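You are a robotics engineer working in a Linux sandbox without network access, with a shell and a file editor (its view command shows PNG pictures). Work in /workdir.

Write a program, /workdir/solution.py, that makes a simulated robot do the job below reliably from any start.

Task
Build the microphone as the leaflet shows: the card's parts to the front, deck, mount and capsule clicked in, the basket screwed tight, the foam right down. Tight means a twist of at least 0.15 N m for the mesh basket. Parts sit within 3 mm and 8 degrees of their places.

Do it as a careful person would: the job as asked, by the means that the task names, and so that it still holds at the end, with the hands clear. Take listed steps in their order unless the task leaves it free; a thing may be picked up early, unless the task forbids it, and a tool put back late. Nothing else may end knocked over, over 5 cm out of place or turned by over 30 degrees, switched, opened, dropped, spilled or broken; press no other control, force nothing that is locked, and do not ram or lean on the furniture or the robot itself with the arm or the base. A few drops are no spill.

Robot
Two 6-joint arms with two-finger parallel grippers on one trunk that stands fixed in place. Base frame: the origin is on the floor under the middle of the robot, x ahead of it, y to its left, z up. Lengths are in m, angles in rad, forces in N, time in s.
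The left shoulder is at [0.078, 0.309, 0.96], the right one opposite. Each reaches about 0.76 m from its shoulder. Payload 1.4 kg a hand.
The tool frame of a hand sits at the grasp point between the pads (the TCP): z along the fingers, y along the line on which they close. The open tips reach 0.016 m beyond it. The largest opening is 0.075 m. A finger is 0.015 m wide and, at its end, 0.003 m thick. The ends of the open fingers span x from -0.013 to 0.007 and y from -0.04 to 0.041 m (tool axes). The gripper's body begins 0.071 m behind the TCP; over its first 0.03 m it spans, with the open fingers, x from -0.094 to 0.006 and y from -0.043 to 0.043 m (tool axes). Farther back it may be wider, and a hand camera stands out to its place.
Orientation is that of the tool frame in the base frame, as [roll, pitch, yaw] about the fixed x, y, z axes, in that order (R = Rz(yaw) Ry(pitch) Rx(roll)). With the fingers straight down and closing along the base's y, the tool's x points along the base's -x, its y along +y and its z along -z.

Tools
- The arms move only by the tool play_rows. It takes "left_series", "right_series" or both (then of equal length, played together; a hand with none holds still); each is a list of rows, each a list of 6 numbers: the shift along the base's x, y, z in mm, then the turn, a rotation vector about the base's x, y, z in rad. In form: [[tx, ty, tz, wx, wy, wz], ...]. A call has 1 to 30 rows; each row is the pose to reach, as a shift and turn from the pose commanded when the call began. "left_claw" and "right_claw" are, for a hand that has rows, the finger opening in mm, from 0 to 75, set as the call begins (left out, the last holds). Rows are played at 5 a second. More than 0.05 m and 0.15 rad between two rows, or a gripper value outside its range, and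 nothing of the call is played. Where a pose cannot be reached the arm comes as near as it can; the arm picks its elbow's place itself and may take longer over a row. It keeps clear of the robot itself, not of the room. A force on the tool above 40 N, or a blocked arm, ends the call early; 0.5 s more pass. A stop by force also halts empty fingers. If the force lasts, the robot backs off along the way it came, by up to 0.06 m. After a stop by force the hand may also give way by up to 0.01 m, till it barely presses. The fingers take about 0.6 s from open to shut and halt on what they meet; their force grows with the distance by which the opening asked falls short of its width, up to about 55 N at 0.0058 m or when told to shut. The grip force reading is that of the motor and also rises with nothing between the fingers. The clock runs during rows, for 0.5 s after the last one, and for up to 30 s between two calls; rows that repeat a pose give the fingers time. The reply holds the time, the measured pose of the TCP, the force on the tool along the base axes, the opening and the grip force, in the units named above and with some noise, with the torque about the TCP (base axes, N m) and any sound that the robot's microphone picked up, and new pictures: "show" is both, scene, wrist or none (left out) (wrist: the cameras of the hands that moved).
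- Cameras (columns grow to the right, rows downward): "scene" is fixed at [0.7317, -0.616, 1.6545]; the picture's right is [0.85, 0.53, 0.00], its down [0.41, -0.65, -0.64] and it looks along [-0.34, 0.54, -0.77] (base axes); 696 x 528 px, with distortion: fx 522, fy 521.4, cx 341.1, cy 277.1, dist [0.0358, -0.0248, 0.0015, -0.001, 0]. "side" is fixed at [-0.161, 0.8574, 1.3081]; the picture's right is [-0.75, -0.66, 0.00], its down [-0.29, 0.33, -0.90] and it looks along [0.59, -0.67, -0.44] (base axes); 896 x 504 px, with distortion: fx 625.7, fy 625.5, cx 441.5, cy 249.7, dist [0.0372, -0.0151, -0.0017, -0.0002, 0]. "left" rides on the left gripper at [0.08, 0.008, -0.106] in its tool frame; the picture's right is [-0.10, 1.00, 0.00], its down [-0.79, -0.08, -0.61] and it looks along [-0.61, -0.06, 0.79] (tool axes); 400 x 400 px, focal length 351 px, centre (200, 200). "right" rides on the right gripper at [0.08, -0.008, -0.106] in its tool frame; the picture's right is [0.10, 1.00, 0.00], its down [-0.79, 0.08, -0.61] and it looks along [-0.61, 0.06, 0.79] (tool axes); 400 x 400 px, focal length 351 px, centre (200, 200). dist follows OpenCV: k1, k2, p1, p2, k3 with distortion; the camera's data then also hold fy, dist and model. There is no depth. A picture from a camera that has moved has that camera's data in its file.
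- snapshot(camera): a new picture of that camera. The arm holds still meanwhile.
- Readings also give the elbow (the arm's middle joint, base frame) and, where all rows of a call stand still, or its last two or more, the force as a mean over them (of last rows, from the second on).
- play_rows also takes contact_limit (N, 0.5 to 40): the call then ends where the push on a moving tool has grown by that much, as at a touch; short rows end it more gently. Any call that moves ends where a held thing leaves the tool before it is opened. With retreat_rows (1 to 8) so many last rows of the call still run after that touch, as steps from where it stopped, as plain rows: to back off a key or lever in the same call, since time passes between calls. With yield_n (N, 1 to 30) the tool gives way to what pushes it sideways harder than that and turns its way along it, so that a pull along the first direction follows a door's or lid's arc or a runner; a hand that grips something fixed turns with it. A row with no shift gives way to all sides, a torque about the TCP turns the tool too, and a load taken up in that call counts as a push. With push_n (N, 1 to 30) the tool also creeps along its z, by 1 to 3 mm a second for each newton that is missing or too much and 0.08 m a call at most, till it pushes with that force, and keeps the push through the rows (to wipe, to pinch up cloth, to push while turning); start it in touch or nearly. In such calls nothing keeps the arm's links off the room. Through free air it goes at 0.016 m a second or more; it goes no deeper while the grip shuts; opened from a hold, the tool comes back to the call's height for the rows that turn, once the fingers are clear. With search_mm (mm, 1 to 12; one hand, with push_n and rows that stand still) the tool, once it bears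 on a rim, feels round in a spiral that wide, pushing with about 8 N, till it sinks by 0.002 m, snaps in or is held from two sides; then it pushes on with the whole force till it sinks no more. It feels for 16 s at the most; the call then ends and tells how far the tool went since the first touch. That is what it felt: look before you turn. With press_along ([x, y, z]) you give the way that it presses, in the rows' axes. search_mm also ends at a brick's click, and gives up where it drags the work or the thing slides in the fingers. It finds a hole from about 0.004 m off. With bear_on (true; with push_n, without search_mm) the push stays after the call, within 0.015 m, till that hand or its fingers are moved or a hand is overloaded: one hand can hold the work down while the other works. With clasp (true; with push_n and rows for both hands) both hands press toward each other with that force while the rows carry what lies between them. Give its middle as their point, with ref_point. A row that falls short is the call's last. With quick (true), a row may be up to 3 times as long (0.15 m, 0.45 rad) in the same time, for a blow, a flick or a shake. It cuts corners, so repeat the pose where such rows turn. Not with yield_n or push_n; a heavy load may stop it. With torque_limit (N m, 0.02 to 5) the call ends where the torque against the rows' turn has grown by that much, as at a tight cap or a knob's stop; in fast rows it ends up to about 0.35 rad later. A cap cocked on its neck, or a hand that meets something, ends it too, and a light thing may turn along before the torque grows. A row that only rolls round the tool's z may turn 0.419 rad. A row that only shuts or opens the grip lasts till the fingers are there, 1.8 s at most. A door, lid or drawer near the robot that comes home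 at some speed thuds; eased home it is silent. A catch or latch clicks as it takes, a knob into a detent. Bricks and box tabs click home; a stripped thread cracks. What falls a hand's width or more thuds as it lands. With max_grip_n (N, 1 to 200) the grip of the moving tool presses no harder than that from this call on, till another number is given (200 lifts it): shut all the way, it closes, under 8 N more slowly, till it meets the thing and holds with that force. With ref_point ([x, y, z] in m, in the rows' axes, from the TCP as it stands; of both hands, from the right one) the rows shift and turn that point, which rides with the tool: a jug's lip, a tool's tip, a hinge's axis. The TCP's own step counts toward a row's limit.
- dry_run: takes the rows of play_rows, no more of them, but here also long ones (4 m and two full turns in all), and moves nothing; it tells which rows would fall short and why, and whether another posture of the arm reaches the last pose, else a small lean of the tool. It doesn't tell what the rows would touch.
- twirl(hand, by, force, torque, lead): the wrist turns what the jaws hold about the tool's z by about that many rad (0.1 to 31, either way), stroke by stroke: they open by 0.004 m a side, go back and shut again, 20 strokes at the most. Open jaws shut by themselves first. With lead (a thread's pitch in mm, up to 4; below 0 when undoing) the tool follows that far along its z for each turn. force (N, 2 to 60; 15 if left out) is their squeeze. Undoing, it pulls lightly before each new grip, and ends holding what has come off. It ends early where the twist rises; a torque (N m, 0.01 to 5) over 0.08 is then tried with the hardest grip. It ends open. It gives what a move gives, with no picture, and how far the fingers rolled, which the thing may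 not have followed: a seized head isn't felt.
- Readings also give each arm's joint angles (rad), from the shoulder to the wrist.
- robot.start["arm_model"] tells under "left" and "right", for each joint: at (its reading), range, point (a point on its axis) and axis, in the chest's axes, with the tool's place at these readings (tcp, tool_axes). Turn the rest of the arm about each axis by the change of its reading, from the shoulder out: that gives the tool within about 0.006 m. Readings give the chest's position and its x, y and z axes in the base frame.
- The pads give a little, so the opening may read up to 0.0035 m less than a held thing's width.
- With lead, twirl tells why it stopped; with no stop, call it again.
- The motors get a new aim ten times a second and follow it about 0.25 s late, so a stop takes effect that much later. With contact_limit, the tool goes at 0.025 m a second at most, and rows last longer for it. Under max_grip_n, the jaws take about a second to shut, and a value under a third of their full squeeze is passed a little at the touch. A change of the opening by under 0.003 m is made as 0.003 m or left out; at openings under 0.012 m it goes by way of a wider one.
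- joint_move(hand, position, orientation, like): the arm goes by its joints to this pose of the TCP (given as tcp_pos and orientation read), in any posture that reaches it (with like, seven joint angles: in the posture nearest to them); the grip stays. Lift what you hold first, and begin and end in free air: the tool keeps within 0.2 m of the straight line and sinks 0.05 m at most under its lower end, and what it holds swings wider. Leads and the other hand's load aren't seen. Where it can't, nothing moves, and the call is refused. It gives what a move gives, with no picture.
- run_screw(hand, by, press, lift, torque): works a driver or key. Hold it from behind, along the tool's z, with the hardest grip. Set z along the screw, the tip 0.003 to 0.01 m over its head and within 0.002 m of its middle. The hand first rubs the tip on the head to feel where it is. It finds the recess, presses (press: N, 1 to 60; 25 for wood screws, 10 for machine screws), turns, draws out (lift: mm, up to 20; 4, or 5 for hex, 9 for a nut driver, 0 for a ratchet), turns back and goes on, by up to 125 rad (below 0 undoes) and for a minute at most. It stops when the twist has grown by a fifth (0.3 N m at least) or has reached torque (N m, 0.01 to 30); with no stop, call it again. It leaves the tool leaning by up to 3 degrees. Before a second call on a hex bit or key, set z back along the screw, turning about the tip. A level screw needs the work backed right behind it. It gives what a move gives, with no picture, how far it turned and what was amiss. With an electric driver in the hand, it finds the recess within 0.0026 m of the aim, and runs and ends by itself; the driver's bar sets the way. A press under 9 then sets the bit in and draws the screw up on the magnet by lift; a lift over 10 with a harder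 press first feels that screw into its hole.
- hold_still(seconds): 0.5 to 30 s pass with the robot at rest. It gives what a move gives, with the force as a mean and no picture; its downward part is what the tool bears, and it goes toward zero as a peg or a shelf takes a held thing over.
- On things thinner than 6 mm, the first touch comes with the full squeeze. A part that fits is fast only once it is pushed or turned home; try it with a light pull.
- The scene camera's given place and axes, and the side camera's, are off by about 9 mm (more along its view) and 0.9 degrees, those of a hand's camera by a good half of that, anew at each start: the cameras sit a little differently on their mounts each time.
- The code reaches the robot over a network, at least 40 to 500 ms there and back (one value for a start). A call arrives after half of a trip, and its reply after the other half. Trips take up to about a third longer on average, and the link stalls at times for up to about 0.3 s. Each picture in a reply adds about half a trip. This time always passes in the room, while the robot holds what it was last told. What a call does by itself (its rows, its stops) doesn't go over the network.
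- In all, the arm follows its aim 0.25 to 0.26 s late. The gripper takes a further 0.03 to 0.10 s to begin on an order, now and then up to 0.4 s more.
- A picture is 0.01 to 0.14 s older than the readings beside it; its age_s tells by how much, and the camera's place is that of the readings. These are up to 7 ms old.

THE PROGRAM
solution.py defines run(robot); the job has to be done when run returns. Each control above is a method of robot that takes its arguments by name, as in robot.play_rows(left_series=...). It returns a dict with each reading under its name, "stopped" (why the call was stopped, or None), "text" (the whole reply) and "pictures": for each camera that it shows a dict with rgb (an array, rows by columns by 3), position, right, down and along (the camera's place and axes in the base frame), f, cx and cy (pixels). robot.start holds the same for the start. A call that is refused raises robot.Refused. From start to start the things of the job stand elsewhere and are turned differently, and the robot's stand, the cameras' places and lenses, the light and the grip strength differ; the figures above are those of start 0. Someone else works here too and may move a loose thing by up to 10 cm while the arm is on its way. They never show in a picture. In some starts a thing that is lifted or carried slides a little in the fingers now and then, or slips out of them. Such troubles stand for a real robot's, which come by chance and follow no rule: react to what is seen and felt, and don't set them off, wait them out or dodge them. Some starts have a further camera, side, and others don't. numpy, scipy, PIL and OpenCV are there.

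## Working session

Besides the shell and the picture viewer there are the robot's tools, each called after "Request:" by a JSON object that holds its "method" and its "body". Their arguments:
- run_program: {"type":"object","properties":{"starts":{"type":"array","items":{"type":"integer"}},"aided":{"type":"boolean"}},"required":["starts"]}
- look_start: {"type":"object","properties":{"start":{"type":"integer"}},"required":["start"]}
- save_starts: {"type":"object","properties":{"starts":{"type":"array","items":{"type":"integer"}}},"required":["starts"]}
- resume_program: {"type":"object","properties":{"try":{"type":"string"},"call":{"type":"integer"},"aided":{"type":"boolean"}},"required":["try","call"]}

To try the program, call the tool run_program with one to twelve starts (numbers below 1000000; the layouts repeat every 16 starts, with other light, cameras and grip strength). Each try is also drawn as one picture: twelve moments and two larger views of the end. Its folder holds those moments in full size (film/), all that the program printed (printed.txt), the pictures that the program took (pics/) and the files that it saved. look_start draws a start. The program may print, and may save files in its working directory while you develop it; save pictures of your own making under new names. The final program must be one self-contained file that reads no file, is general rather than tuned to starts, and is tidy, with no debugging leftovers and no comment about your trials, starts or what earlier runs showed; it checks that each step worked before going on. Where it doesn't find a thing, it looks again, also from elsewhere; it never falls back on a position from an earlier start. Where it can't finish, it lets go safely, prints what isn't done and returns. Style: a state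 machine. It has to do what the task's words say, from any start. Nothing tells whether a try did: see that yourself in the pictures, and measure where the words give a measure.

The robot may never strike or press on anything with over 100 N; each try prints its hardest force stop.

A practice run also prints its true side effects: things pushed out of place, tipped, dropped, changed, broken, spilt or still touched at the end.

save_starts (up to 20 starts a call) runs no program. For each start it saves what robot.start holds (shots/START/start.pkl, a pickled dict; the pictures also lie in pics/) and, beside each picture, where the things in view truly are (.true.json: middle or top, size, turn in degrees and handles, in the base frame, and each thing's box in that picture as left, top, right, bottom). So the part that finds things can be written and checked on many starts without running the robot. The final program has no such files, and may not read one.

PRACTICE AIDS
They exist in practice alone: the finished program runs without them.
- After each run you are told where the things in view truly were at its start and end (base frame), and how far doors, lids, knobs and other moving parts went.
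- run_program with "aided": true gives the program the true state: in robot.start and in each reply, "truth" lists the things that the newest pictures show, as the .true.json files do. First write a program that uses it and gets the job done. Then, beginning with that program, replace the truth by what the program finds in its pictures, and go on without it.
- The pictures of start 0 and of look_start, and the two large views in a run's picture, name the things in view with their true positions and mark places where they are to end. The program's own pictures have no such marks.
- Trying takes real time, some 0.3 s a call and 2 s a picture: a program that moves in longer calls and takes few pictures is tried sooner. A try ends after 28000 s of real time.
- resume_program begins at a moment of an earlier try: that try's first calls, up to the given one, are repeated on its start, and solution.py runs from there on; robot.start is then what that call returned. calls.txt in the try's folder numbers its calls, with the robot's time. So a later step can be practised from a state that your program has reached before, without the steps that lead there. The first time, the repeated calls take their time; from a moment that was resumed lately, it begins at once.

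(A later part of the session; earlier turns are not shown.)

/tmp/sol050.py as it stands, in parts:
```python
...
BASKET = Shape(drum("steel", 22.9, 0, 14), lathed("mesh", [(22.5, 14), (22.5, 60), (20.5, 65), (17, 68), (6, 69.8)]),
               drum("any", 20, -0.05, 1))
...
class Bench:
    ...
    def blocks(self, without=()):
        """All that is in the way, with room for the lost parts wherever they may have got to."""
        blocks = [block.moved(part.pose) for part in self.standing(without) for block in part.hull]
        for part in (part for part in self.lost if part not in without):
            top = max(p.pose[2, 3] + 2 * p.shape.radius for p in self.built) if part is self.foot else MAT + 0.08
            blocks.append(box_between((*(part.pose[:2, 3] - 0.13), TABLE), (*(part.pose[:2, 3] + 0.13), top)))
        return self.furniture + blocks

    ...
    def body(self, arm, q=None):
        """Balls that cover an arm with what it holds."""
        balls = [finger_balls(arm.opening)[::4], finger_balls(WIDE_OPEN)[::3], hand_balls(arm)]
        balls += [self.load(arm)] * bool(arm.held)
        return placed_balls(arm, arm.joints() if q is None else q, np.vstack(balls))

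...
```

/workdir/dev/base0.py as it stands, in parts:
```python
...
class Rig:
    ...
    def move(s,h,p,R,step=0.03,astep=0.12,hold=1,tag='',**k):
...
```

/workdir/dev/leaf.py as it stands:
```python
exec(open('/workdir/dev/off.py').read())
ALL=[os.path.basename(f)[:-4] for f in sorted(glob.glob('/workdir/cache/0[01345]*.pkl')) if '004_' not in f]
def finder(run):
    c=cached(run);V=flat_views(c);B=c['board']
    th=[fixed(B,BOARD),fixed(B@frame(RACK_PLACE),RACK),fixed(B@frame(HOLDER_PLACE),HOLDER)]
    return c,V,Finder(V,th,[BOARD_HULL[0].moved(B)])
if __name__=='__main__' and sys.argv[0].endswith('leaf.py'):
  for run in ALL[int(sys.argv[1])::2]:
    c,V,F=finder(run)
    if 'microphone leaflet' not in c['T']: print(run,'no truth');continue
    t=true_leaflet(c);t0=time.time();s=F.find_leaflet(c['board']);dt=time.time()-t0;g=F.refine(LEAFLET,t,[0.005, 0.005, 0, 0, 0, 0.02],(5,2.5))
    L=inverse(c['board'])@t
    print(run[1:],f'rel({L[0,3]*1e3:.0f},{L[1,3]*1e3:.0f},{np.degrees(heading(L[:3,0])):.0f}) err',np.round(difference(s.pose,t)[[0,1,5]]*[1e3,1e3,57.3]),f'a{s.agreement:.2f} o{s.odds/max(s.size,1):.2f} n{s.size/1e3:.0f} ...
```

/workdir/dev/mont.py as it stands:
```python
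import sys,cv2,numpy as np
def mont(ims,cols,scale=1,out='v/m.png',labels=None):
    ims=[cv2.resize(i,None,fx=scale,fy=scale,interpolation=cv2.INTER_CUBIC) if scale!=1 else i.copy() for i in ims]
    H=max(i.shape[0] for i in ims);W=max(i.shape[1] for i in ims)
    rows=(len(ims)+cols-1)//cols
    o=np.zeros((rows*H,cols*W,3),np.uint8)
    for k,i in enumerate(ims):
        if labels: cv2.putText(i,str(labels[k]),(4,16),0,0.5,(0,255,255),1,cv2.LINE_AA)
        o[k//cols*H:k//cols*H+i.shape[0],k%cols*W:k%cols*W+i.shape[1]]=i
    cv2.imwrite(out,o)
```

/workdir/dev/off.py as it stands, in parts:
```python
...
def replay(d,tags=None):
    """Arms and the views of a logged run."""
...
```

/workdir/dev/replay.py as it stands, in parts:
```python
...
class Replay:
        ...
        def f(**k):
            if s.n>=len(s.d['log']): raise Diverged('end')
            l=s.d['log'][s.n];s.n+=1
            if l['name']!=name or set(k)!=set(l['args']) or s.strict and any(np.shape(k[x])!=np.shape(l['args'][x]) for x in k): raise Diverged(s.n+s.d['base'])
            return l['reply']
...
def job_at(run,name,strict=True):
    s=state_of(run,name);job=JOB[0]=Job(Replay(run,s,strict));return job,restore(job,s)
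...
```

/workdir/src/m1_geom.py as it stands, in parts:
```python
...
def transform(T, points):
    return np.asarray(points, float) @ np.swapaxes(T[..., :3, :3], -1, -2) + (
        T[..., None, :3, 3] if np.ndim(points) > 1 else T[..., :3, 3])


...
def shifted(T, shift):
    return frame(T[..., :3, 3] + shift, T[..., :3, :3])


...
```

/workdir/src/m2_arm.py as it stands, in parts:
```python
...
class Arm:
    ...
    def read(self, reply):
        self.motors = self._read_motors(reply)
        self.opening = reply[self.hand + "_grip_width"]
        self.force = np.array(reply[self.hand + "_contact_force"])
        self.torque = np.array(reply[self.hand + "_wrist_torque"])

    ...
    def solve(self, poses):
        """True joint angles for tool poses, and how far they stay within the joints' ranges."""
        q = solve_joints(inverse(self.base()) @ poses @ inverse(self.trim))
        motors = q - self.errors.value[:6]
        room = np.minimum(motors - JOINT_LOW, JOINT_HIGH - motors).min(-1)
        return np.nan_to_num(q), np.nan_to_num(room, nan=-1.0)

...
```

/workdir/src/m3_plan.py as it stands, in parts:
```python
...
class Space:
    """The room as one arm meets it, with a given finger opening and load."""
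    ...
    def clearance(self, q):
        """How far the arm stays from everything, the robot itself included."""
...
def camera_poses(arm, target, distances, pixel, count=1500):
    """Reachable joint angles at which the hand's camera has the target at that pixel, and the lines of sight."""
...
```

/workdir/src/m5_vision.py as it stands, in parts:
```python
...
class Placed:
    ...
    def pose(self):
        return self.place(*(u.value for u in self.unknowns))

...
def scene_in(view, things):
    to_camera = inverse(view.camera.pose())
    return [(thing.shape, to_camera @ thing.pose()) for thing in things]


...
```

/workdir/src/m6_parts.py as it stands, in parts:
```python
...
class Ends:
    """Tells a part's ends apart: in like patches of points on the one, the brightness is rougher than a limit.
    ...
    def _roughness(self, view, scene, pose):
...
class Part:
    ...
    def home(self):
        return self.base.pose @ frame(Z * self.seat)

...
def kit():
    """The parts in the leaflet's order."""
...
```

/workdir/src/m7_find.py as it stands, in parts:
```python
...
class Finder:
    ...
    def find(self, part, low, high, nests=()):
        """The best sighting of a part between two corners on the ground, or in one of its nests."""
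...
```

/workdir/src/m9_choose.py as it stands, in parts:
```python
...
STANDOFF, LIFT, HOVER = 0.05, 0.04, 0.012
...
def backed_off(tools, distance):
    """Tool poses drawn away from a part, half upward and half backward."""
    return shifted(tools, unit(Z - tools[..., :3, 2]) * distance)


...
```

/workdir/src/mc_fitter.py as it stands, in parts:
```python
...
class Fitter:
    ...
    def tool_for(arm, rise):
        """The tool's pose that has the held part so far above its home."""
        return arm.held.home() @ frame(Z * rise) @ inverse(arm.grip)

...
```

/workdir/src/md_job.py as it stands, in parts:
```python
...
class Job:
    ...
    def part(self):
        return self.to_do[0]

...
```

View /tmp/m.png

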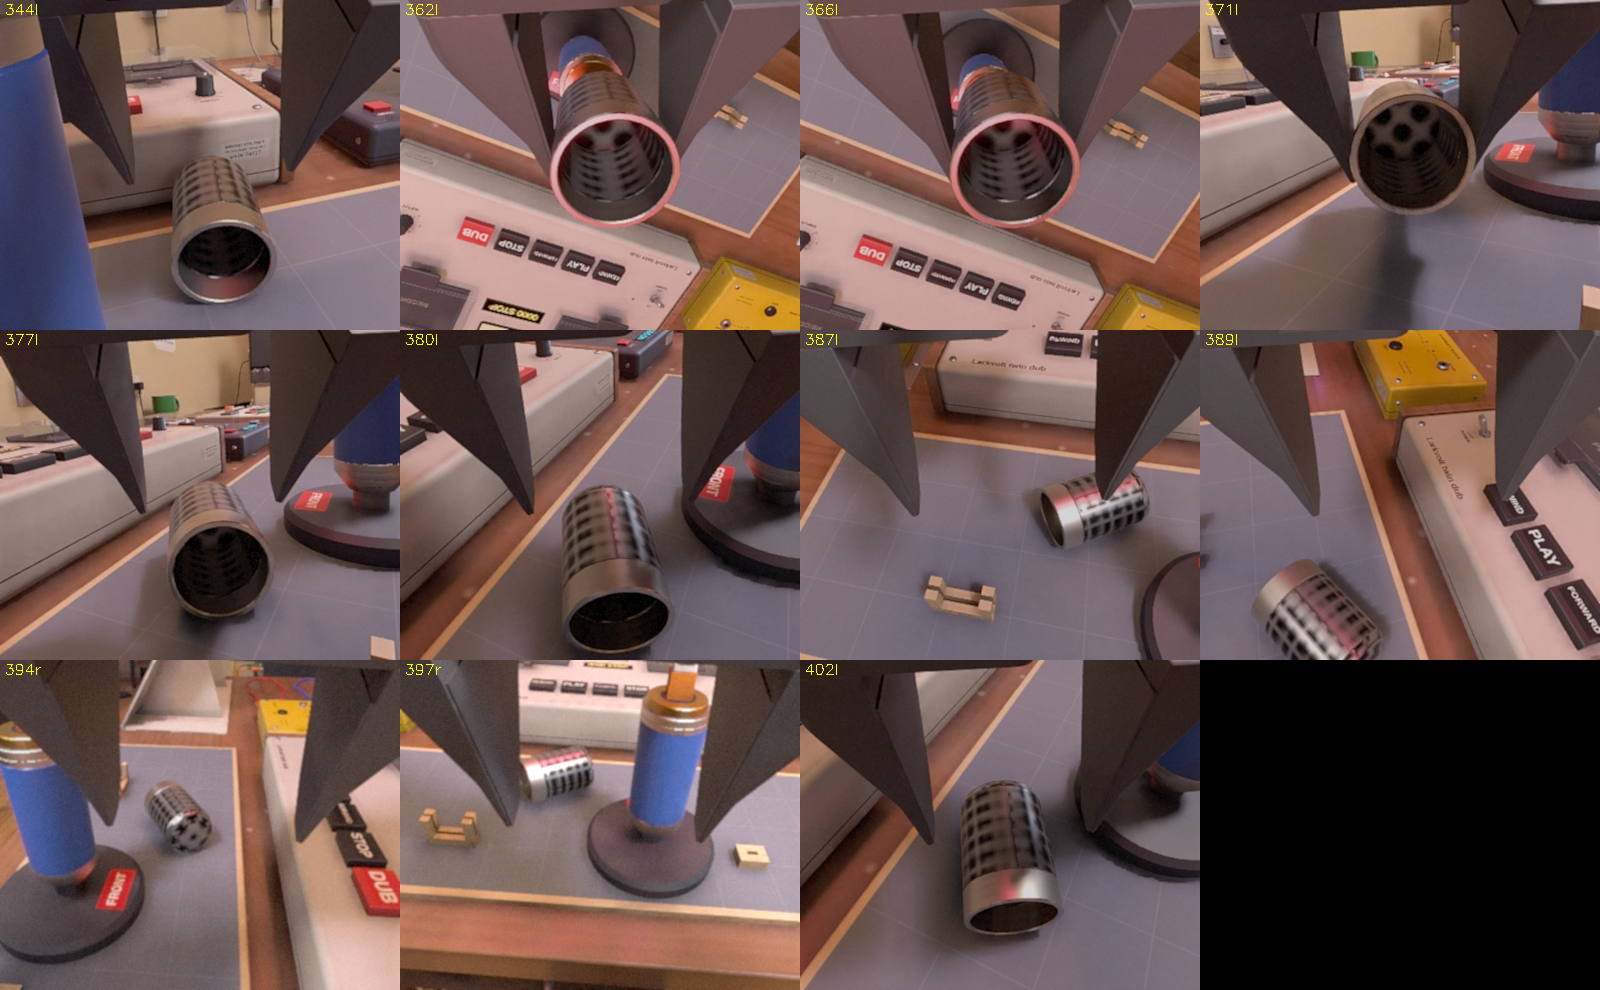

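```bash
cd /workdir && cat > /tmp/w.py <<'E'
import sys
sys.argv=['x']
exec(open('/workdir/dev/replay.py').read())
job,st=job_at('052_start93','0358_insert',False)
arm=job.move.arm;part=arm.held;f=job.fitter;h=job.hands
low=part.engaged
hover, lowest = f.tool_for(arm, part.mouths[0] + HOVER), f.tool_for(arm, low)
print(hover.round(3),job.bench.foot.pose[:3,3])
poses=[hover, lowest, backed_off(lowest, 0.04), shifted(lowest, -Z * 0.04)]
mouth = transform(part.home(), Z * part.mouths[0])
watcher=job.rig.other(arm)
for rng in ((0.17,0.3),(0.3,0.36),(0.36,0.42)):
  for n in (5000,20000):
    q,sight=camera_poses(watcher,mouth,rng,(200,150),n)
    bodies = [job.bench.body(arm, arm.solve(pose)[0]) for pose in poses]
    other = tuple(np.concatenate(p) for p in zip(*bodies))
    g=Space(watcher,job.bench.blocks(),other).clearance(q)
    print(rng,n,len(q),np.sort(g)[::-1][:8].round(3),(g>.028).sum())
E
OMP_NUM_THREADS=1 python3 /tmp/w.py; cat src/m3_plan.py
```

```text
[[ 0.4  0.5  0.8  0.4]
 [ 0.2 -0.9  0.4  0. ]
 [ 0.9 -0.  -0.5  1. ]
 [ 0.   0.   0.   1. ]] [0.4 0.  0.8]
(0.17, 0.3) 5000 2020 [0. 0. 0. 0. 0. 0. 0. 0.] 0
(0.17, 0.3) 20000 8165 [0. 0. 0. 0. 0. 0. 0. 0.] 3
(0.3, 0.36) 5000 1167 [0. 0. 0. 0. 0. 0. 0. 0.] 7
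(0.3, 0.36) 20000 4894 [0. 0. 0. 0. 0. 0. 0. 0.] 22
(0.36, 0.42) 5000 777 [0.1 0.1 0.  0.  0.  0.  0.  0. ] 28
(0.36, 0.42) 20000 3110 [0.1 0.1 0.1 0.1 0.  0.  0.  0. ] 98


# ----------------------------------------------------------------------------- keeping clear

TABLE, MAT = 0.76, 0.769
FINGER_TIP, FINGER_FRONT = 0.0162, 0.0068
LINK_RADII = np.repeat([0.05, 0.046, 0.042, 0.043], [5, 5, 2, 1])
FINGER_LEVELS = np.array([16.2, 12, 7.5, 2.5, -3, -9, -16, -24, -33, -42, -50, -66]) / 1e3


class Block:
    """A box, or a cylinder about its z axis, that is in the way."""

    def __init__(self, pose, half, round_=False):
        self.pose, self.half, self.round = pose, np.asarray(half, float), round_

    def moved(self, pose):
        return Block(pose @ self.pose, self.half, self.round)

    def top(self):
        return self.pose[2, 3] + np.abs(self.pose[2, :3]) @ self.half

    def skin(self):
        """Points on the block's edges and sides."""
        if self.round:
            angle = np.linspace(0, 2 * np.pi, 6 + int(self.half[0] / 0.003), endpoint=False)
            ring = np.c_[np.cos(angle), np.sin(angle)]
        else:
            ring = np.array(list(itertools.product((-1, 0, 1), repeat=2)))
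        levels = np.linspace(-1, 1, 2 + int(self.half[2] / 0.015))
        return transform(self.pose, np.array([(*point, z) for point in ring for z in levels]) * self.half)

    def distance(self, points):
        local = np.abs((points - self.pose[:3, 3]) @ self.pose[:3, :3])
        if self.round:
            beyond = np.stack([norm(local[..., :2]), local[..., 2]], -1) - self.half[1:]
        else:
            beyond = local - self.half
        return norm(np.maximum(beyond, 0)) + np.minimum(beyond.max(-1), 0)


def box_between(low, high, pose=np.eye(4)):
    low, high = np.array(low), np.array(high)
    return Block(pose @ frame((low + high) / 2), (high - low) / 2)


ROBOT_STAND = [box_between((-0.15, -0.45, 0), (0.13, 0.45, 0.91)), Block(frame((0, 0, 1)), (0.06, 0.06, 1), True)]
TABLE_TOP = box_between((0.2, -1, 0), (1.2, 1, TABLE))


def finger_back(z):
    return np.interp(z, [-0.05, -0.044, -0.035, -0.02, 0, FINGER_TIP], [-0.093, -0.073, -0.056, -0.039, -0.02, -0.007])


def finger_thickness(z):
    return np.interp(z, [-0.064, -0.0097, FINGER_TIP], [0.0295, 0.007, 0.0025])


def finger_balls(opening):
    """Points on the edges and faces of both fingers, as balls of no size in the tool frame."""
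    balls = []
    for z, side in itertools.product(FINGER_LEVELS, (-1, 1)):
        for y, step in ((opening / 2, 0.016), (opening / 2 + finger_thickness(z), 0.026)):
            count = 2 + int((FINGER_FRONT - finger_back(z)) / step + 0.2)
            balls += [(x, side * y, z, 0) for x in np.linspace(finger_back(z), FINGER_FRONT, count)]
    return np.array(balls)


def hand_balls(arm):
    """Balls that cover the gripper's body and its camera, in the tool frame."""
    camera = transform(arm.mount, [0, 0, -0.011])
    balls = [(x, y, -0.075, 0.017) for x in np.linspace(-0.083, -0.005, 5) for y in (-0.03, -0.01, 0.01, 0.03)]
    balls += [(-0.044, 0, z, 0.042) for z in (-0.115, -0.15)] + [(*camera, 0.028)]
    balls += [(*point, 0.015) for point in np.linspace([-0.005, 0, -0.125], camera, 5)[:-1]]
    return np.array(balls)


def placed_balls(arm, q, balls):
    """Centres and radii of the given tool-frame balls, followed by those that cover the arm's links."""
    tool, places, axes = chain(q)
    _, shoulder, elbow, bend, wrist, _ = np.moveaxis(places, -2, 0)
    crook = elbow + 0.057 * (bend - elbow) + 0.231 * np.cross(bend - elbow, axes[..., 2, :])
    motor = wrist - 0.066 * axes[..., 4, :]
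    links = [a + (b - a) * t for a, b, steps in ((shoulder, elbow, np.linspace(0.3, 1, 4)), (crook, bend, np.linspace(0, 1, 6)),
                                                 (motor, motor + bend - wrist, (0, 0.3))) for t in steps]
    centres = np.concatenate([transform(tool, balls[:, :3]), np.stack([*links, wrist], -2)], -2)
    return transform(arm.base(), centres), np.r_[balls[:, 3], LINK_RADII]


def gap_between(centres, radii, blocks):
    """The least distance between balls and blocks, up to 5 cm."""
    gap = np.full(centres.shape[:-2], 0.05)
    for group in (radii == 0, radii > 0):
        points = centres[..., group, :]
        middle = points.mean(-2)
        reach = norm(points - middle[..., None, :]).max(-1) + radii[group].max()
        for block in blocks:
            near = block.distance(middle) - reach < gap
            gap[near] = np.minimum(gap[near], (block.distance(points[near]) - radii[group]).min(-1))
    return gap


class Space:
    """The room as one arm meets it, with a given finger opening and load."""

    def __init__(self, arm, blocks, other=None, opening=None, load=None):
        self.arm, self.blocks = arm, blocks
        self.balls = np.vstack([finger_balls(arm.opening if opening is None else opening), hand_balls(arm)]
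                               + ([] if load is None else [load]))
        self.other = other

    def gap(self, q, blocks):
        """How far the arm stays from these blocks."""
        return gap_between(*placed_balls(self.arm, q, self.balls), blocks)

    def clearance(self, q):
        """How far the arm stays from everything, the robot itself included."""
        q = np.asarray(q)
        if len(q) > 300:
            return np.concatenate([self.clearance(part) for part in np.array_split(q, 1 + len(q) // 300)])
        centres, radii = placed_balls(self.arm, q, self.balls)
        coarse = (radii > 0) | (np.arange(len(radii)) % 4 == 0)
        outer, sizes = centres[:, coarse], radii[coarse]
        beyond_elbow = np.r_[:len(sizes) - 13, -8:0]
        own = norm(centres[:, :-13:4, None] - centres[:, None, -13:-5]) - radii[:-13:4, None] - radii[-13:-5]
        gaps = [gap_between(centres, radii, self.blocks), own.min((1, 2)) + 0.01,
                *((block.distance(outer[:, beyond_elbow]) - sizes[beyond_elbow]).min(1) - 0.025 for block in ROBOT_STAND)]
        if self.other is not None:
            apart = cdist(outer.reshape(-1, 3), self.other[0]) - self.other[1]
            gaps.append((apart.min(1).reshape(-1, len(sizes)) - sizes).min(1) - 0.012)
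        return np.min(gaps, 0)

    def is_free(self, a, b, margin, slope=0.2):
        """Whether the straight joint path keeps the margin, or close to its ends gains room at that slope."""
        t = np.linspace(0, 1, 3 + int(travel(a, b) / 0.014))
        gaps = self.clearance(a + (b - a) * t[:, None])
        along = t * travel(a, b)
        needed = np.minimum(margin, np.minimum(gaps[0] + slope * along, gaps[-1] + slope * along[::-1]) - 0.002)
        return bool(np.all(gaps >= needed))

    def is_bearable(self, q):
        """Whether the arm can hold its burden in these postures."""
        return HOISTING * self.arm.burden * compliance(q, ORIGIN) < MOST_GIVE

    def exits(self, q):
        """Joint angles with the hand raised or drawn back from where it is at q."""
        pose = self.arm.pose(q)
        ways = unit([Z, -pose[:3, 2], Z - pose[:3, 2], Z - X, Z + 1.5 * Y, Z - 1.5 * Y])
        exits, room = self.arm.solve(shifted(pose, np.vstack([ways * distance for distance in (0.03, 0.07, 0.13)])))
        exits = exits[(room > 0.02) & self.is_bearable(exits)]
        return exits[self.clearance(exits) > min(self.clearance(q[None])[0] - 0.002, 0.012)]

    def route(self, start, goal):
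        """Corners of a free joint path from start to goal, as roomy as can be found, or None."""
        routes = (self._route(start, goal, margin, slope) for margin, slope in ((0.025, 0.2), (0.0125, 0.2), (0.0125, 0.05)))
        return next(filter(None, routes), None)

    def _route(self, start, goal, margin, slope):
        if self.is_free(start, goal, margin, slope):
            return [start, goal]
        spread = RANDOM.uniform(0.08, 0.45, (400, 1))
        vias = start + (goal - start) * RANDOM.uniform(0, 1, (400, 1)) + RANDOM.normal(size=(400, 6)) * spread
        vias += np.array([0, -0.35, 0, 0.1, 0, 0]) * RANDOM.uniform(0, 5, (400, 1)) * spread
        vias = np.clip(vias, JOINT_LOW + 0.08, JOINT_HIGH - 0.08)
        vias = vias[(self.clearance(vias) > margin + 0.003) & self.is_bearable(vias)]
        vias = vias[np.argsort(travel(start, vias) + travel(vias, goal))]
        nodes = np.vstack([start, goal, self.exits(start), self.exits(goal), vias[:15], vias[15::12]])
        lengths = travel(nodes[:, None], nodes[None]) + 0.04
        tried = set()
        while len(tried) < 400:
            before = dijkstra(lengths, indices=0, return_predecessors=True)[1]
            if before[1] < 0:
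                break
            path = [1]
            while path[-1]:
                path.append(before[path[-1]])
            for a, b in zip(path[1:], path):
                if (a, b) not in tried and not self.is_free(nodes[a], nodes[b], margin, slope):
                    lengths[a, b] = lengths[b, a] = np.inf
                tried.add((a, b))
                if np.isinf(lengths[a, b]):
                    break
            else:
                return list(nodes[path[::-1]])
        return None


def travel(a, b):
    """Roughly how far the hand goes between two sets of joint angles."""
    return norm((np.asarray(b) - a) * [0.5, 0.5, 0.42, 0.26, 0.2, 0.13])


def sampled(corners, step):
    """A joint path cut into rows, slower at both ends."""
    lengths = np.r_[0, np.cumsum([travel(a, b) for a, b in zip(corners, corners[1:])])]
    t = np.linspace(0, 1, 3 + int(1.3 * lengths[-1] / step))[1:]
    along = (0.4 * t + 0.6 * t * t * (3 - 2 * t)) * lengths[-1]
    return np.stack([np.interp(along, lengths, column) for column in np.transpose(corners)], -1)


def camera_poses(arm, target, distances, pixel, count=1500):
    """Reachable joint angles at which the hand's camera has the target at that pixel, and the lines of sight."""
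    azimuth = heading(target - SHOULDER[arm.hand]) + RANDOM.uniform(-1.2, 1.2, count)
    axes = tool_axes(azimuth, RANDOM.uniform(-0.5, 1.6, count), RANDOM.uniform(-1.5, 1.5, count))
    seat = arm.camera_seat()
    ray = seat[:3, :3] @ unit([*((np.array(pixel) - 200) / 351), 1])
    spot = seat[:3, 3] + ray * RANDOM.uniform(*distances, (count, 1))
    q, room = arm.solve(frame(target - (axes @ spot[..., None])[..., 0], axes))
    return q[room > 0.05], (axes @ ray)[room > 0.05]
```

```bash
cd /workdir && cat dev/findall.py; cat dev/trace.py; cat b.sh
```

```text
"""the survey's finder on all cached surveys; prints what is doubtful or off"""
exec(open('/workdir/dev/leaf.py').read())
NAME=dict(zip(SHAPES.values(),SHAPES))
def test(run):
    c,V,F=finder(run);B=c['board'];s=F.find_leaflet(B);F.accept(LEAFLET,s.pose);out=[];low=[]
    for p in sorted(kit(),key=lambda p:SEARCH_ORDER.index(p.name)):
        s=F.find(p,*transform(B,SEARCHED)[:,:2],np.array([B@n for n in p.nests]));t=c['T'].get(NAME[p.shape])
        d=norm(transform(s.pose,p.shape.centre)-transform(c['fix'],np.array(t['centre'])))*1e3 if t else -1
        if s.is_sure(): F.accept(p.shape,s.pose)
        if d>6.5 or not s.is_sure() or s.agreement<.68: out.append(f"{p.name}{'' if s.is_sure() else '?'} {d:.0f}mm a{s.agreement:.2f} o{s.odds/max(s.size,1):.2f} n{s.size:.0f}")
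    print(run[1:],*out,sep=' | ',flush=True)
if __name__=='__main__' and sys.argv[0].endswith('findall.py'):
    for run in ALL[int(sys.argv[1])::2]: test(run)


import pickle, time, traceback, sys
np.set_printoptions(precision=1, suppress=True, linewidth=190)
EX = []; LOG = []; BASE = [0]; TRUE = {}; JOB = [None]; DRAW = [True]
_out = open('trace.txt', 'w')
class Stop(Exception): pass
def tr(*a): print(BASE[0] + len(LOG), *a, file=_out, flush=True)
NAMES={'foot':'microphone foot','card':'circuit card','tube':'body tube','deck':'capsule deck','mount':'capsule mount','capsule':'microphone capsule','basket':'mesh basket','foam':'foam hood'}
def truth(r):
    t = r.get('truth') or []
    t = t['things'] if isinstance(t, dict) else t
    return {x['name']: x for x in t}
_call = Rig.call
def _logged(self, control, **arguments):
    r = _call(self, control, **arguments)
    LOG.append(dict(name=control, args=arguments, reply=r))
    if r['stopped']: tr('STOP', r['stopped'])
    if 'out of reach' in r['text']: tr('OUT', r['text'][r['text'].find('out of reach'):][:160].split('\n')[0])
    if 'leant' in r['text']: tr('LEANT', re.findall('.*leant.*', r['text']))
    if r.get('heard'): tr('HEARD', r['heard'])
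    for n, t in truth(r).items():
        if n in TRUE and norm(np.array(t['centre']) - TRUE[n]['centre']) > .002 and not (JOB[0] and JOB[0].to_do and NAMES[JOB[0].part.name] == n and (JOB[0].bench.holder(JOB[0].part) or JOB[0].part.is_guided())):
            tr('MOVED', n, (np.array(t['centre']) - TRUE[n]['centre']) * 1e3)
        TRUE[n] = t
    return r
Rig.call = _logged
def true_rel(rig, part):
    T = truth(rig.reply); n = NAMES[part.name]
    if n not in T or NAMES['foot'] not in TRUE: return ''
    a, b = T[n], TRUE[NAMES['foot']]
    return f"TRUE xy{(np.array(a['centre']) - b['centre'])[:2] * 1e3} z{a['foot_top_z'][0] * 1e3 - 769:.0f} yaw{wrapped(a['yaw'] - b['yaw'], 360):.0f} tilt{a['tilt']:.0f}"
_Fit = Fit.__init__; LAST = [None]
def _fit(self, sights, *a): self.sights = sights; _Fit(self, sights, *a)
_apply = Fit.apply
def _applied(self): _apply(self); LAST[0] = self, self.sights
Fit.apply = _applied
Fit.__init__ = _fit
def draw_last(name):
    fit, sights = LAST[0]; ims = []
    for view, _, _ in sights:
        im = cv2.resize((255 * (view.rgb[..., ::-1] / 255.) ** .7).astype(np.uint8), None, fx=2, fy=2, interpolation=cv2.INTER_CUBIC)
        for t in fit.traces:
            if t.view is view:
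                loc = transform(inverse(view.camera.pose()) @ t.thing.pose(), t.points); ok = t.support(loc, 1.).max(1) > .12
                for p, o in zip(view.project(loc), ok): cv2.circle(im, tuple(np.round(((p + .5) * 2 - .5) * 4).astype(int).tolist()), 3, (0, 255, 0) if o else (255, 0, 255), -1, cv2.LINE_AA, 2)
        ims.append(cv2.rotate(im[:640], cv2.ROTATE_180))
    cv2.imwrite(name, np.hstack(ims), [1, 90])
_examine = Bench.examine
def _drawn(self, arms, parts, spreads=None, stages=FROM_AFAR, trials=()):
    p = parts[0]; arm = self.holder(p); before = arm.grip if arm else p.pose
    r = _examine(self, arms, parts, spreads, stages, trials)
    if DRAW[0]: draw_last(f'ex{BASE[0] + len(LOG):04d}.jpg')
    SH = {id(q.shape): q.name for q in self.parts}; SH.update({id(FINGERS[1]): 'f+', id(FINGERS[-1]): 'f-', id(BOARD): 'BOARD', id(RACK): 'RACK', id(HOLDER): 'HOLDER', id(LEAFLET): 'LEAFLET'})
    EX.append(dict(call=BASE[0] + len(LOG), part=p.name, held=bool(arm), q={k.name: tuple(v) for k, v in r.items()}, true=truth(self.rig.reply), views=[dict(hand=v.stance.arm.hand, camera=v.camera.pose(), tint=self.tint[v.stance.arm.hand],
        matched=[(SH[id(t.shape)], t.pose()) for t in m], hiding=[(SH[id(t.shape)], t.pose()) for t in h]) for v, m, h in LAST[0][1]]))
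    d = difference(arm.grip if arm else p.pose, before) * [1e3, 1e3, 1e3, 57.3, 57.3, 57.3]; s = ''
    if p.base and p.base in self.built:
        pose = arm.pose() @ arm.grip if arm else p.pose; L = inverse(p.home()) @ p.likest(pose, p.home())
        if norm(L[:2, 3]) < .02: s = f'off{L[:3, 3] * 1e3}{rotation_vector(L[:3, :3]) * 57.3} ' + true_rel(self.rig, p)
    tr('  ex', 'T' * bool(len(trials)), p.name, ' '.join(f'{a * 100:.0f}/{c * 100:.0f}/{n}' for a, n, c in r.values()), f'd{d}', s)
    return r
Bench.examine = _drawn
def wrap(cls, name, show):
    f = getattr(cls, name)
    def g(self, *a, **k):
        r = f(self, *a, **k); s = show(self, r, *a, **k)
        if s: tr(s)
        return r
    setattr(cls, name, g)
def _found(self, r, part, *a):
    t = TRUE.get(NAMES[part.name]); c = transform(r.pose, part.shape.centre)
    return f'  find {part.name} agr{r.agreement:.2f} odds{r.odds / max(r.size, 1):.2f} n{r.size:.0f} at{c * 1e3} up{r.pose[:3, 2] * 10}' + (f" err{(c - t['centre']) * 1e3}" if t else '')
wrap(Finder, 'find', _found)
wrap(Finder, 'find_leaflet', lambda s, r, b: f'  leaflet {r.agreement:.2f} {r.pose[:3, 3] * 1e3}')
wrap(Evidence, 'darkness', lambda s, r, m, p: f'  marks {r}' if len(r) == 2 else '')
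wrap(Ends, 'evidence', lambda s, r, *a: f'  ends {r:.2f}' if r < 0.5 and r else '')
wrap(Bench, 'calibrate', lambda s, r, v: f'  calibrate {r[1]:.2f} {s.board[:3, 3] * 1e3}')
wrap(Fitter, 'press', lambda s, r, arm, f: f'    press {f:.0f} h{s.height(arm) * 1e3 if arm.held else 0:.1f}')
wrap(Fitter, 'sink', lambda s, r, arm, f: f'    sink {f * 1e3:.0f} h{s.height(arm) * 1e3:.1f}')
wrap(Fitter, 'lower', lambda s, r, arm, f: f'    lower {f * 1e3:.0f} h{s.height(arm) * 1e3:.1f}')
SEEN = [3]
def _stroked(s, r, arm, length):
    tw = s.shortfalls[SEEN[0]:]; SEEN[0] = len(s.shortfalls); T = truth(s.rig.reply); d = T.get('capsule deck')
    return f'    stroke {s.turned:.1f} {r} ' + ' '.join(f'{t * 1e3:.0f}' for t in tw) + (f" deck{wrapped(d['yaw'] - TRUE['microphone foot']['yaw'], 180):.0f}" if d else '')
wrap(Screwer, 'stroke', _stroked)
wrap(Hands, 'take', lambda s, r, part, m: f'  taken w{m.arm.opening * 1e3:.1f}/{m.width * 1e3:.1f} dev{difference(inverse(m.arm.grip), m.hold)[:3] * 1e3}')
wrap(Job, 'after', lambda s, r, st, t: f'TROUBLE {t}')
def _chosen(s, r):
    m = s.move
    if r is State.TAKE: return f'  move {m.arm.hand} cost{m.cost:.1f} w{m.width * 1e3:.0f} lean{np.degrees(lean(m.hold)):.0f} through={m.through} goal={None if m.goal is None else (m.goal[:3, 3] * 1e3, m.goal[:3, 2] * 10)}'
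wrap(Job, 'choose', _chosen)
def snapshot_of(job, state):
    b = job.bench; P = b.parts; ix = lambda L: [P.index(p) for p in L]
    plain = lambda o, skip: {k: v for k, v in o.__dict__.items() if k not in skip}
    return dict(calls=BASE[0] + len(LOG), state=state, tint=b.tint, board=b.board, leaflet=b.leaflet, furniture=[(x.pose, x.half, x.round) for x in b.furniture], poses=[p.pose for p in P],
                pen=[p.holds.penalties for p in P], built=ix(b.built), lost=ix(b.lost), to_do=ix(job.to_do), sounds=job.rig.sounds, job=plain(job, ('robot', 'rig', 'bench', 'hands', 'scout', 'fitter', 'screwer', 'to_do', 'move', 'arms') + STATES),
                move=job.move and tuple(job.move._replace(arm=job.move.arm.hand)), true=TRUE, failures=b.failures,
                arms={h: dict(plain(a, ('errors', 'held')), E=a.errors.__dict__, H=P.index(a.held) if a.held else None) for h, a in job.rig.arms.items()})
STATES = tuple(s.value for s in State)
def restore(job, s):
    b = job.bench; P = b.parts; A = job.rig.arms; BASE[0] = s['calls']; TRUE.update(s['true']); b.failures = s.get('failures', [])
    b.tint, b.board, b.leaflet = s['tint'], s['board'], s['leaflet']; b.furniture = [Block(*x) for x in s['furniture']]
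    b.built, b.lost, job.to_do = ([P[i] for i in s[k]] for k in ('built', 'lost', 'to_do')); job.rig.sounds = s['sounds']; job.__dict__.update(s['job'])
    for p, T, pen in zip(P, s['poses'], s['pen']):
        p.pose = T
        if len(pen) == len(p.holds.penalties): p.holds.penalties[:] = pen
    job.move = s['move'] and Transfer(*s['move'])._replace(arm=A[s['move'][1]])
    for h, a in A.items():
        d = dict(s['arms'][h]); a.errors.__dict__.update(d.pop('E')); k = d.pop('H'); a.held = None if k is None else P[k]; a.__dict__.update(d)
    return State(s['state'])
def _state(name):
    f = getattr(Job, name)
    def g(self):
        tr(name.upper(), self.part.name if self.to_do else '', f"t{self.rig.reply['clock']:.0f}")
        if DRAW[0] and name not in ('next_part', 'survey'): pickle.dump(snapshot_of(self, name), open(f'c{BASE[0] + len(LOG):04d}_{name}.state', 'wb'))
        return f(self)
    setattr(Job, name, g)
for _n in STATES: _state(_n)
_arm_init = Arm.__init__
def _init(self, hand, reply):
    _arm_init(self, hand, reply if hand in (reply.get('pictures') or {}) else dict(reply, pictures={hand: dict(position=ORIGIN, right=X, down=Y, along=Z)}))
Arm.__init__ = _init
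def run(robot):
    job = JOB[0] = Job(robot); TRUE.update(truth(robot.start))
    try:
        job.run(*([restore(job, STATE)] if STATE else []))
    except Stop:
        pass
    except Exception:
        tr(traceback.format_exc()); print('CRASH', traceback.format_exc()[-150:])
    finally:
        pickle.dump(EX, open('ex.pkl', 'wb'))
        if DRAW[0]: pickle.dump(dict(start=robot.start, log=LOG, base=BASE[0]), open('log.pkl', 'wb'))
#!/bin/bash
# usage: b.sh [statefile [extra.py]] -> traced build;  b.sh final -> plain build
cd /workdir
if [ "$1" = final ]; then cat src/m*.py > solution.py; else
cat src/m*.py dev/trace.py > solution.py
if [ -n "$1" ] && [ "$1" != - ]; then python3 -c "
import base64,sys,pickle;b=open('$1','rb').read();print('import base64\nSTATE=pickle.loads(base64.b64decode(%r))'%base64.b64encode(b));print('calls',pickle.loads(b)['calls'],file=sys.stderr)" >> solution.py; else echo "STATE=None" >> solution.py; fi
[ -n "$2" ] && cat $2 >> solution.py
fi
cd /tmp; python3 -c "exec(open('/workdir/solution.py').read())"
```

```bash
cd /workdir && cat dev/leaf.py | head -30; cat dev/mkcache2.py; ls cache | head -60 | tr '\n' ' '
```

```text
exec(open('/workdir/dev/off.py').read())
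ALL=[os.path.basename(f)[:-4] for f in sorted(glob.glob('/workdir/cache/0[01345]*.pkl')) if '004_' not in f]
def finder(run):
    c=cached(run);V=flat_views(c);B=c['board']
    th=[fixed(B,BOARD),fixed(B@frame(RACK_PLACE),RACK),fixed(B@frame(HOLDER_PLACE),HOLDER)]
    return c,V,Finder(V,th,[BOARD_HULL[0].moved(B)])
if __name__=='__main__' and sys.argv[0].endswith('leaf.py'):
  for run in ALL[int(sys.argv[1])::2]:
    c,V,F=finder(run)
    if 'microphone leaflet' not in c['T']: print(run,'no truth');continue
    t=true_leaflet(c);t0=time.time();s=F.find_leaflet(c['board']);dt=time.time()-t0;g=F.refine(LEAFLET,t,[0.005, 0.005, 0, 0, 0, 0.02],(5,2.5))
    L=inverse(c['board'])@t
    print(run[1:],f'rel({L[0,3]*1e3:.0f},{L[1,3]*1e3:.0f},{np.degrees(heading(L[:3,0])):.0f}) err',np.round(difference(s.pose,t)[[0,1,5]]*[1e3,1e3,57.3]),f'a{s.agreement:.2f} o{s.odds/max(s.size,1):.2f} n{s.size/1e3:.0f}k | true a{g.agreement:.2f} o{g.odds/max(g.size,1):.2f} n{g.size/1e3:.0f}k {dt:.0f}s',flush=True)
"""caches of the surveys of whole tries: mkcache2.py RUN[:first]..."""
exec(open('/workdir/dev/off.py').read())
def survey_views(run,first=0):
    d=load(run)
    class R: start=d['start']
    rig=Rig(R);bench=Bench(rig);views=[];T=truth(d['start'])
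    for l in d['log'][first:first+40]:
        r=l['reply']
        for a in rig.arms.values(): a.read(r)
        for h,p in (r.get('pictures') or {}).items():
            if len(views)<12: views.append(View(Stance(rig.arms[h]),p,bench.tint[h]));T.update(truth(r))
    return bench,views,T
def mk(name):
    run,_,first=name.partition(':');b,V,T=survey_views(run,int(first or 0));fit,ag=b.calibrate(V);B=true_board(T)
    c=dict(rgb=[v.rgb for v in V],f=[v.focal for v in V],cams=[v.camera.pose() for v in V],hands=[v.stance.arm.hand for v in V],tags=['survey']*len(V),tools=[v.stance.pose() for v in V],opening=[v.stance.opening for v in V],board=b.board,T=T,fix=b.board@inverse(B),tint=b.tint)
    pickle.dump(c,open(f'/workdir/cache/{name.replace(":","_")}.pkl','wb'));print(name,np.round(difference(b.board,B)[[0,1,5]]*1e3).astype(int).tolist(),round(ag,2),flush=True)
if __name__=='__main__' and sys.argv[0].endswith('mkcache2.py'):
    for run in sys.argv[1:]: mk(run)
004_start0.pkl 004_start3.pkl 009_start0.pkl 009_start1.pkl 009_start2.pkl 009_start3.pkl 009_start4.pkl 009_start5.pkl 009_start6.pkl 009_start7.pkl 010_start24.pkl 010_start25.pkl 010_start26.pkl 010_start27.pkl 010_start28.pkl 010_start29.pkl 010_start30.pkl 010_start31.pkl 030_start2.pkl 030_start3.pkl 030_start4.pkl 030_start8.pkl 038_start2.pkl 038_start3.pkl 038_start4.pkl 038_start8.pkl 043_start0.pkl 043_start5.pkl 043_start6.pkl 043_start8.pkl 044_start33.pkl 044_start39.pkl 044_start39_34.pkl 044_start45.pkl 044_start46.pkl 044_start47.pkl 044_start5.pkl 051_start72.pkl 051_start78.pkl 051_start80.pkl 051_start81.pkl 051_start82.pkl 051_start83.pkl col_024_start11.pkl colours.pkl ends.pkl found0.pkl found1.pkl found10.pkl found11.pkl found12.pkl found13.pkl found14.pkl found15.pkl found2.pkl found3.pkl found4.pkl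 found5.pkl found6.pkl found7.pkl 
```

```bash
cd /workdir && export OMP_NUM_THREADS=1 && (python3 dev/mkcache2.py 052_start93 052_start87 052_start89 & python3 dev/mkcache2.py 052_start92 052_start95 052_start97; wait) && cat > dev/bends.py <<'E'
"""basket's ends evidence on all cached surveys"""
exec(open('/workdir/dev/leaf.py').read())
REC=[]
_ev=Ends.evidence
def ev(s,views,things,pose):
    scenes=[(v,scene_in(v,[*things,*v.fingers])) for v in views]
    REC.append([(round(s._roughness(*sc,pose),1),round(s._roughness(*sc,pose@s.flip),1)) for sc in scenes]);return _ev(s,views,things,pose)
Ends.evidence=ev
for run in ALL[int(sys.argv[1])::2]:
    c,V,F=finder(run);B=c['board'];p=[p for p in kit() if p.shape is BASKET][0];t=c['T']['mesh basket'];m=transform(c['fix'],np.array(t['centre']))
    s=F.find(p,m[:2]-.03,m[:2]+.03);r=[(float(a),float(b)) for a,b in REC[-1] if a or b]
    print(run,'up',np.round(s.pose[2,2],1),f'a{s.agreement:.2f}',round(sum(a-b for a,b in r),1),r,flush=True)
E
(python3 dev/bends.py 0 > /tmp/b0 & python3 dev/bends.py 1 > /tmp/b1; wait); cat /tmp/b0 /tmp/b1 | sort | cut -c1-170
```

```text
052_start93 [5, 2, 9] 0.65
052_start92 [10, 6, 17] 0.68
052_start87 [-7, 8, 18] 0.62
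052_start95 [1, -12, -17] 0.6
052_start89 [-3, 2, 11] 0.7
052_start97 [-3, 6, 11] 0.68Traceback (most recent call last):
  File "/workdir/dev/bends.py", line 10, in <module>
    c,V,F=finder(run);B=c['board'];p=[p for p in kit() if p.shape is BASKET][0];t=c['T']['mesh basket'];m=transform(c['fix'],np.array(t['centre']))
          ~~~~~~^^^^^
  File "<string>", line 4, in finder
  File "<string>", line 91, in flat_views
  File "<string>", line 81, in __init__
TypeError: fixed() takes 2 positional arguments but 3 were given
Traceback (most recent call last):
  File "/workdir/dev/bends.py", line 10, in <module>
    c,V,F=finder(run);B=c['board'];p=[p for p in kit() if p.shape is BASKET][0];t=c['T']['mesh basket'];m=transform(c['fix'],np.array(t['centre']))
          ~~~~~~^^^^^
  File "<string>", line 4, in finder
  File "<string>", line 91, in flat_views
  File "<string>", line 81, in __init__
TypeError: fixed() takes 2 positional arguments but 3 were given
```

```bash
cd /workdir && export OMP_NUM_THREADS=1 && grep -n "fixed(\|\.name" dev/off.py | cut -c1-220
```

```text
64:        S=np.zeros((len(w),m));key=getattr(tr.thing,'key',tr.thing.name)
80:        s.focal=c['f'][i];s.centre=np.array([199.5,199.5]);s.rgb=c['rgb'][i];s.camera=fixed(c['cams'][i],None);s.hand=c['hands'][i];s.tag=c['tags'][i]
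81:        s.fing=[fixed(c['tools'][i]@frame(Y*k*c['opening'][i]/2),FINGERS[k],'finger') for k in FINGERS];s.fingers=s.fing;s.balance(tint)
84:    return [fixed(c['board'],BOARD,'board'),fixed(c['board']@frame(RACK_PLACE),RACK,'rack'),fixed(c['board']@frame(HOLDER_PLACE),HOLDER,'holder')]+[fixed(true_pose(c['T'][n],c['fix']),s,n) for n,s in SHAPES.items()]+[
```

```bash
cd /workdir && export OMP_NUM_THREADS=1 && sed -i "81s/,'finger')/)/" dev/off.py && (python3 dev/bends.py 0 > /tmp/b0 & python3 dev/bends.py 1 > /tmp/b1; wait); cat /tmp/b0 /tmp/b1 | sort | cut -c1-170
```

```text
009_start0 up 0.0 a0.86 2.6 [(0.0, -2.6)]
009_start1 up 0.0 a0.89 5.9 [(0.0, -2.9), (0.0, -3.0)]
009_start2 up 1.0 a0.81 0 []
009_start3 up 1.0 a0.99 0.5 [(0.5, 0.0)]
009_start4 up 1.0 a0.99 0.4 [(0.4, 0.0)]
009_start5 up 0.0 a0.94 5.0 [(0.0, -2.3), (0.5, -2.2)]
009_start6 up 1.0 a0.99 0.9 [(0.9, 0.0)]
009_start7 up 0.0 a0.89 3.5 [(0.5, -3.0)]
010_start24 up 1.0 a0.98 0 []
010_start25 up -0.0 a0.98 6.8 [(0.5, -2.9), (0.6, -2.8)]
010_start26 up 1.0 a0.96 0 []
010_start27 up 1.0 a0.95 0.6 [(0.6, 0.0)]
010_start28 up -0.0 a0.91 6.3 [(0.4, -2.6), (0.7, -2.6)]
010_start29 up 0.0 a0.90 5.1 [(-0.2, -2.8), (0.2, -2.3)]
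010_start30 up -0.0 a0.96 3.2 [(0.6, 0.0), (0.7, -1.9)]
010_start31 up -0.0 a0.90 6.3 [(0.5, -2.8), (0.2, -2.8)]
030_start2 up 1.0 a0.92 0 []
030_start3 up 1.0 a0.97 0 []
030_start4 up 1.0 a0.96 0 []
030_start8 up 1.0 a1.00 0 []
038_start2 up 1.0 a0.93 0.5 [(0.5, 0.0)]
038_start3 up 1.0 a0.97 0 []
038_start4 up 1.0 a0.82 0 []
038_start8 up 1.0 a0.99 0 []
043_start0 up -0.0 a0.90 8.8 [(0.0, -2.8), (-0.1, -3.1), (0.0, -3.0)]
043_start5 up -0.0 a0.93 2.1 [(0.0, -2.1)]
043_start6 up 1.0 a0.97 0.5 [(0.5, 0.0)]
043_start8 up 1.0 a0.99 0 []
044_start33 up 0.0 a0.94 3.5 [(0.7, -2.8)]
044_start39 up 0.0 a0.96 10.1 [(0.0, -2.8), (0.5, -3.3), (0.6, -2.9)]
044_start39_34 up -0.0 a0.93 6.1 [(0.7, 0.0), (0.4, -2.6), (0.0, -2.4)]
044_start45 up 0.0 a0.89 2.8 [(0.0, -2.8)]
044_start46 up -0.0 a0.95 11.3 [(0.6, -3.2), (0.6, -3.1), (0.7, -2.7), (0.4, 0.0)]
044_start47 up -0.0 a0.87 5.3 [(0.0, -2.5), (0.4, -2.4)]
044_start5 up 0.0 a0.93 1.8 [(0.0, -1.8)]
051_start72 up 1.0 a0.93 0 []
051_start78 up -0.0 a0.93 2.4 [(0.5, -1.9)]
051_start80 up 0.0 a0.94 7.9 [(0.5, -3.0), (0.5, -3.1), (0.8, 0.0)]
051_start81 up 0.0 a0.93 2.9 [(0.4, 0.0), (0.0, -2.5)]
051_start82 up 1.0 a0.97 0.7 [(0.7, 0.0)]
051_start83 up 1.0 a0.98 0 []
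052_start87 up -0.0 a0.68 -0.6 [(0.0, 0.8), (0.8, 0.6)]
052_start89 up -0.0 a0.92 3.3 [(0.6, -2.7)]
052_start92 up 0.0 a0.90 0.2 [(0.2, 0.0)]
052_start93 up 0.0 a0.84 -0.1 [(-0.1, 0.0)]
052_start95 up 0.0 a0.82 5.9 [(0.0, -2.9), (-0.1, -3.1)]
052_start97 up 0.0 a0.88 3.7 [(0.5, -3.2)]
```

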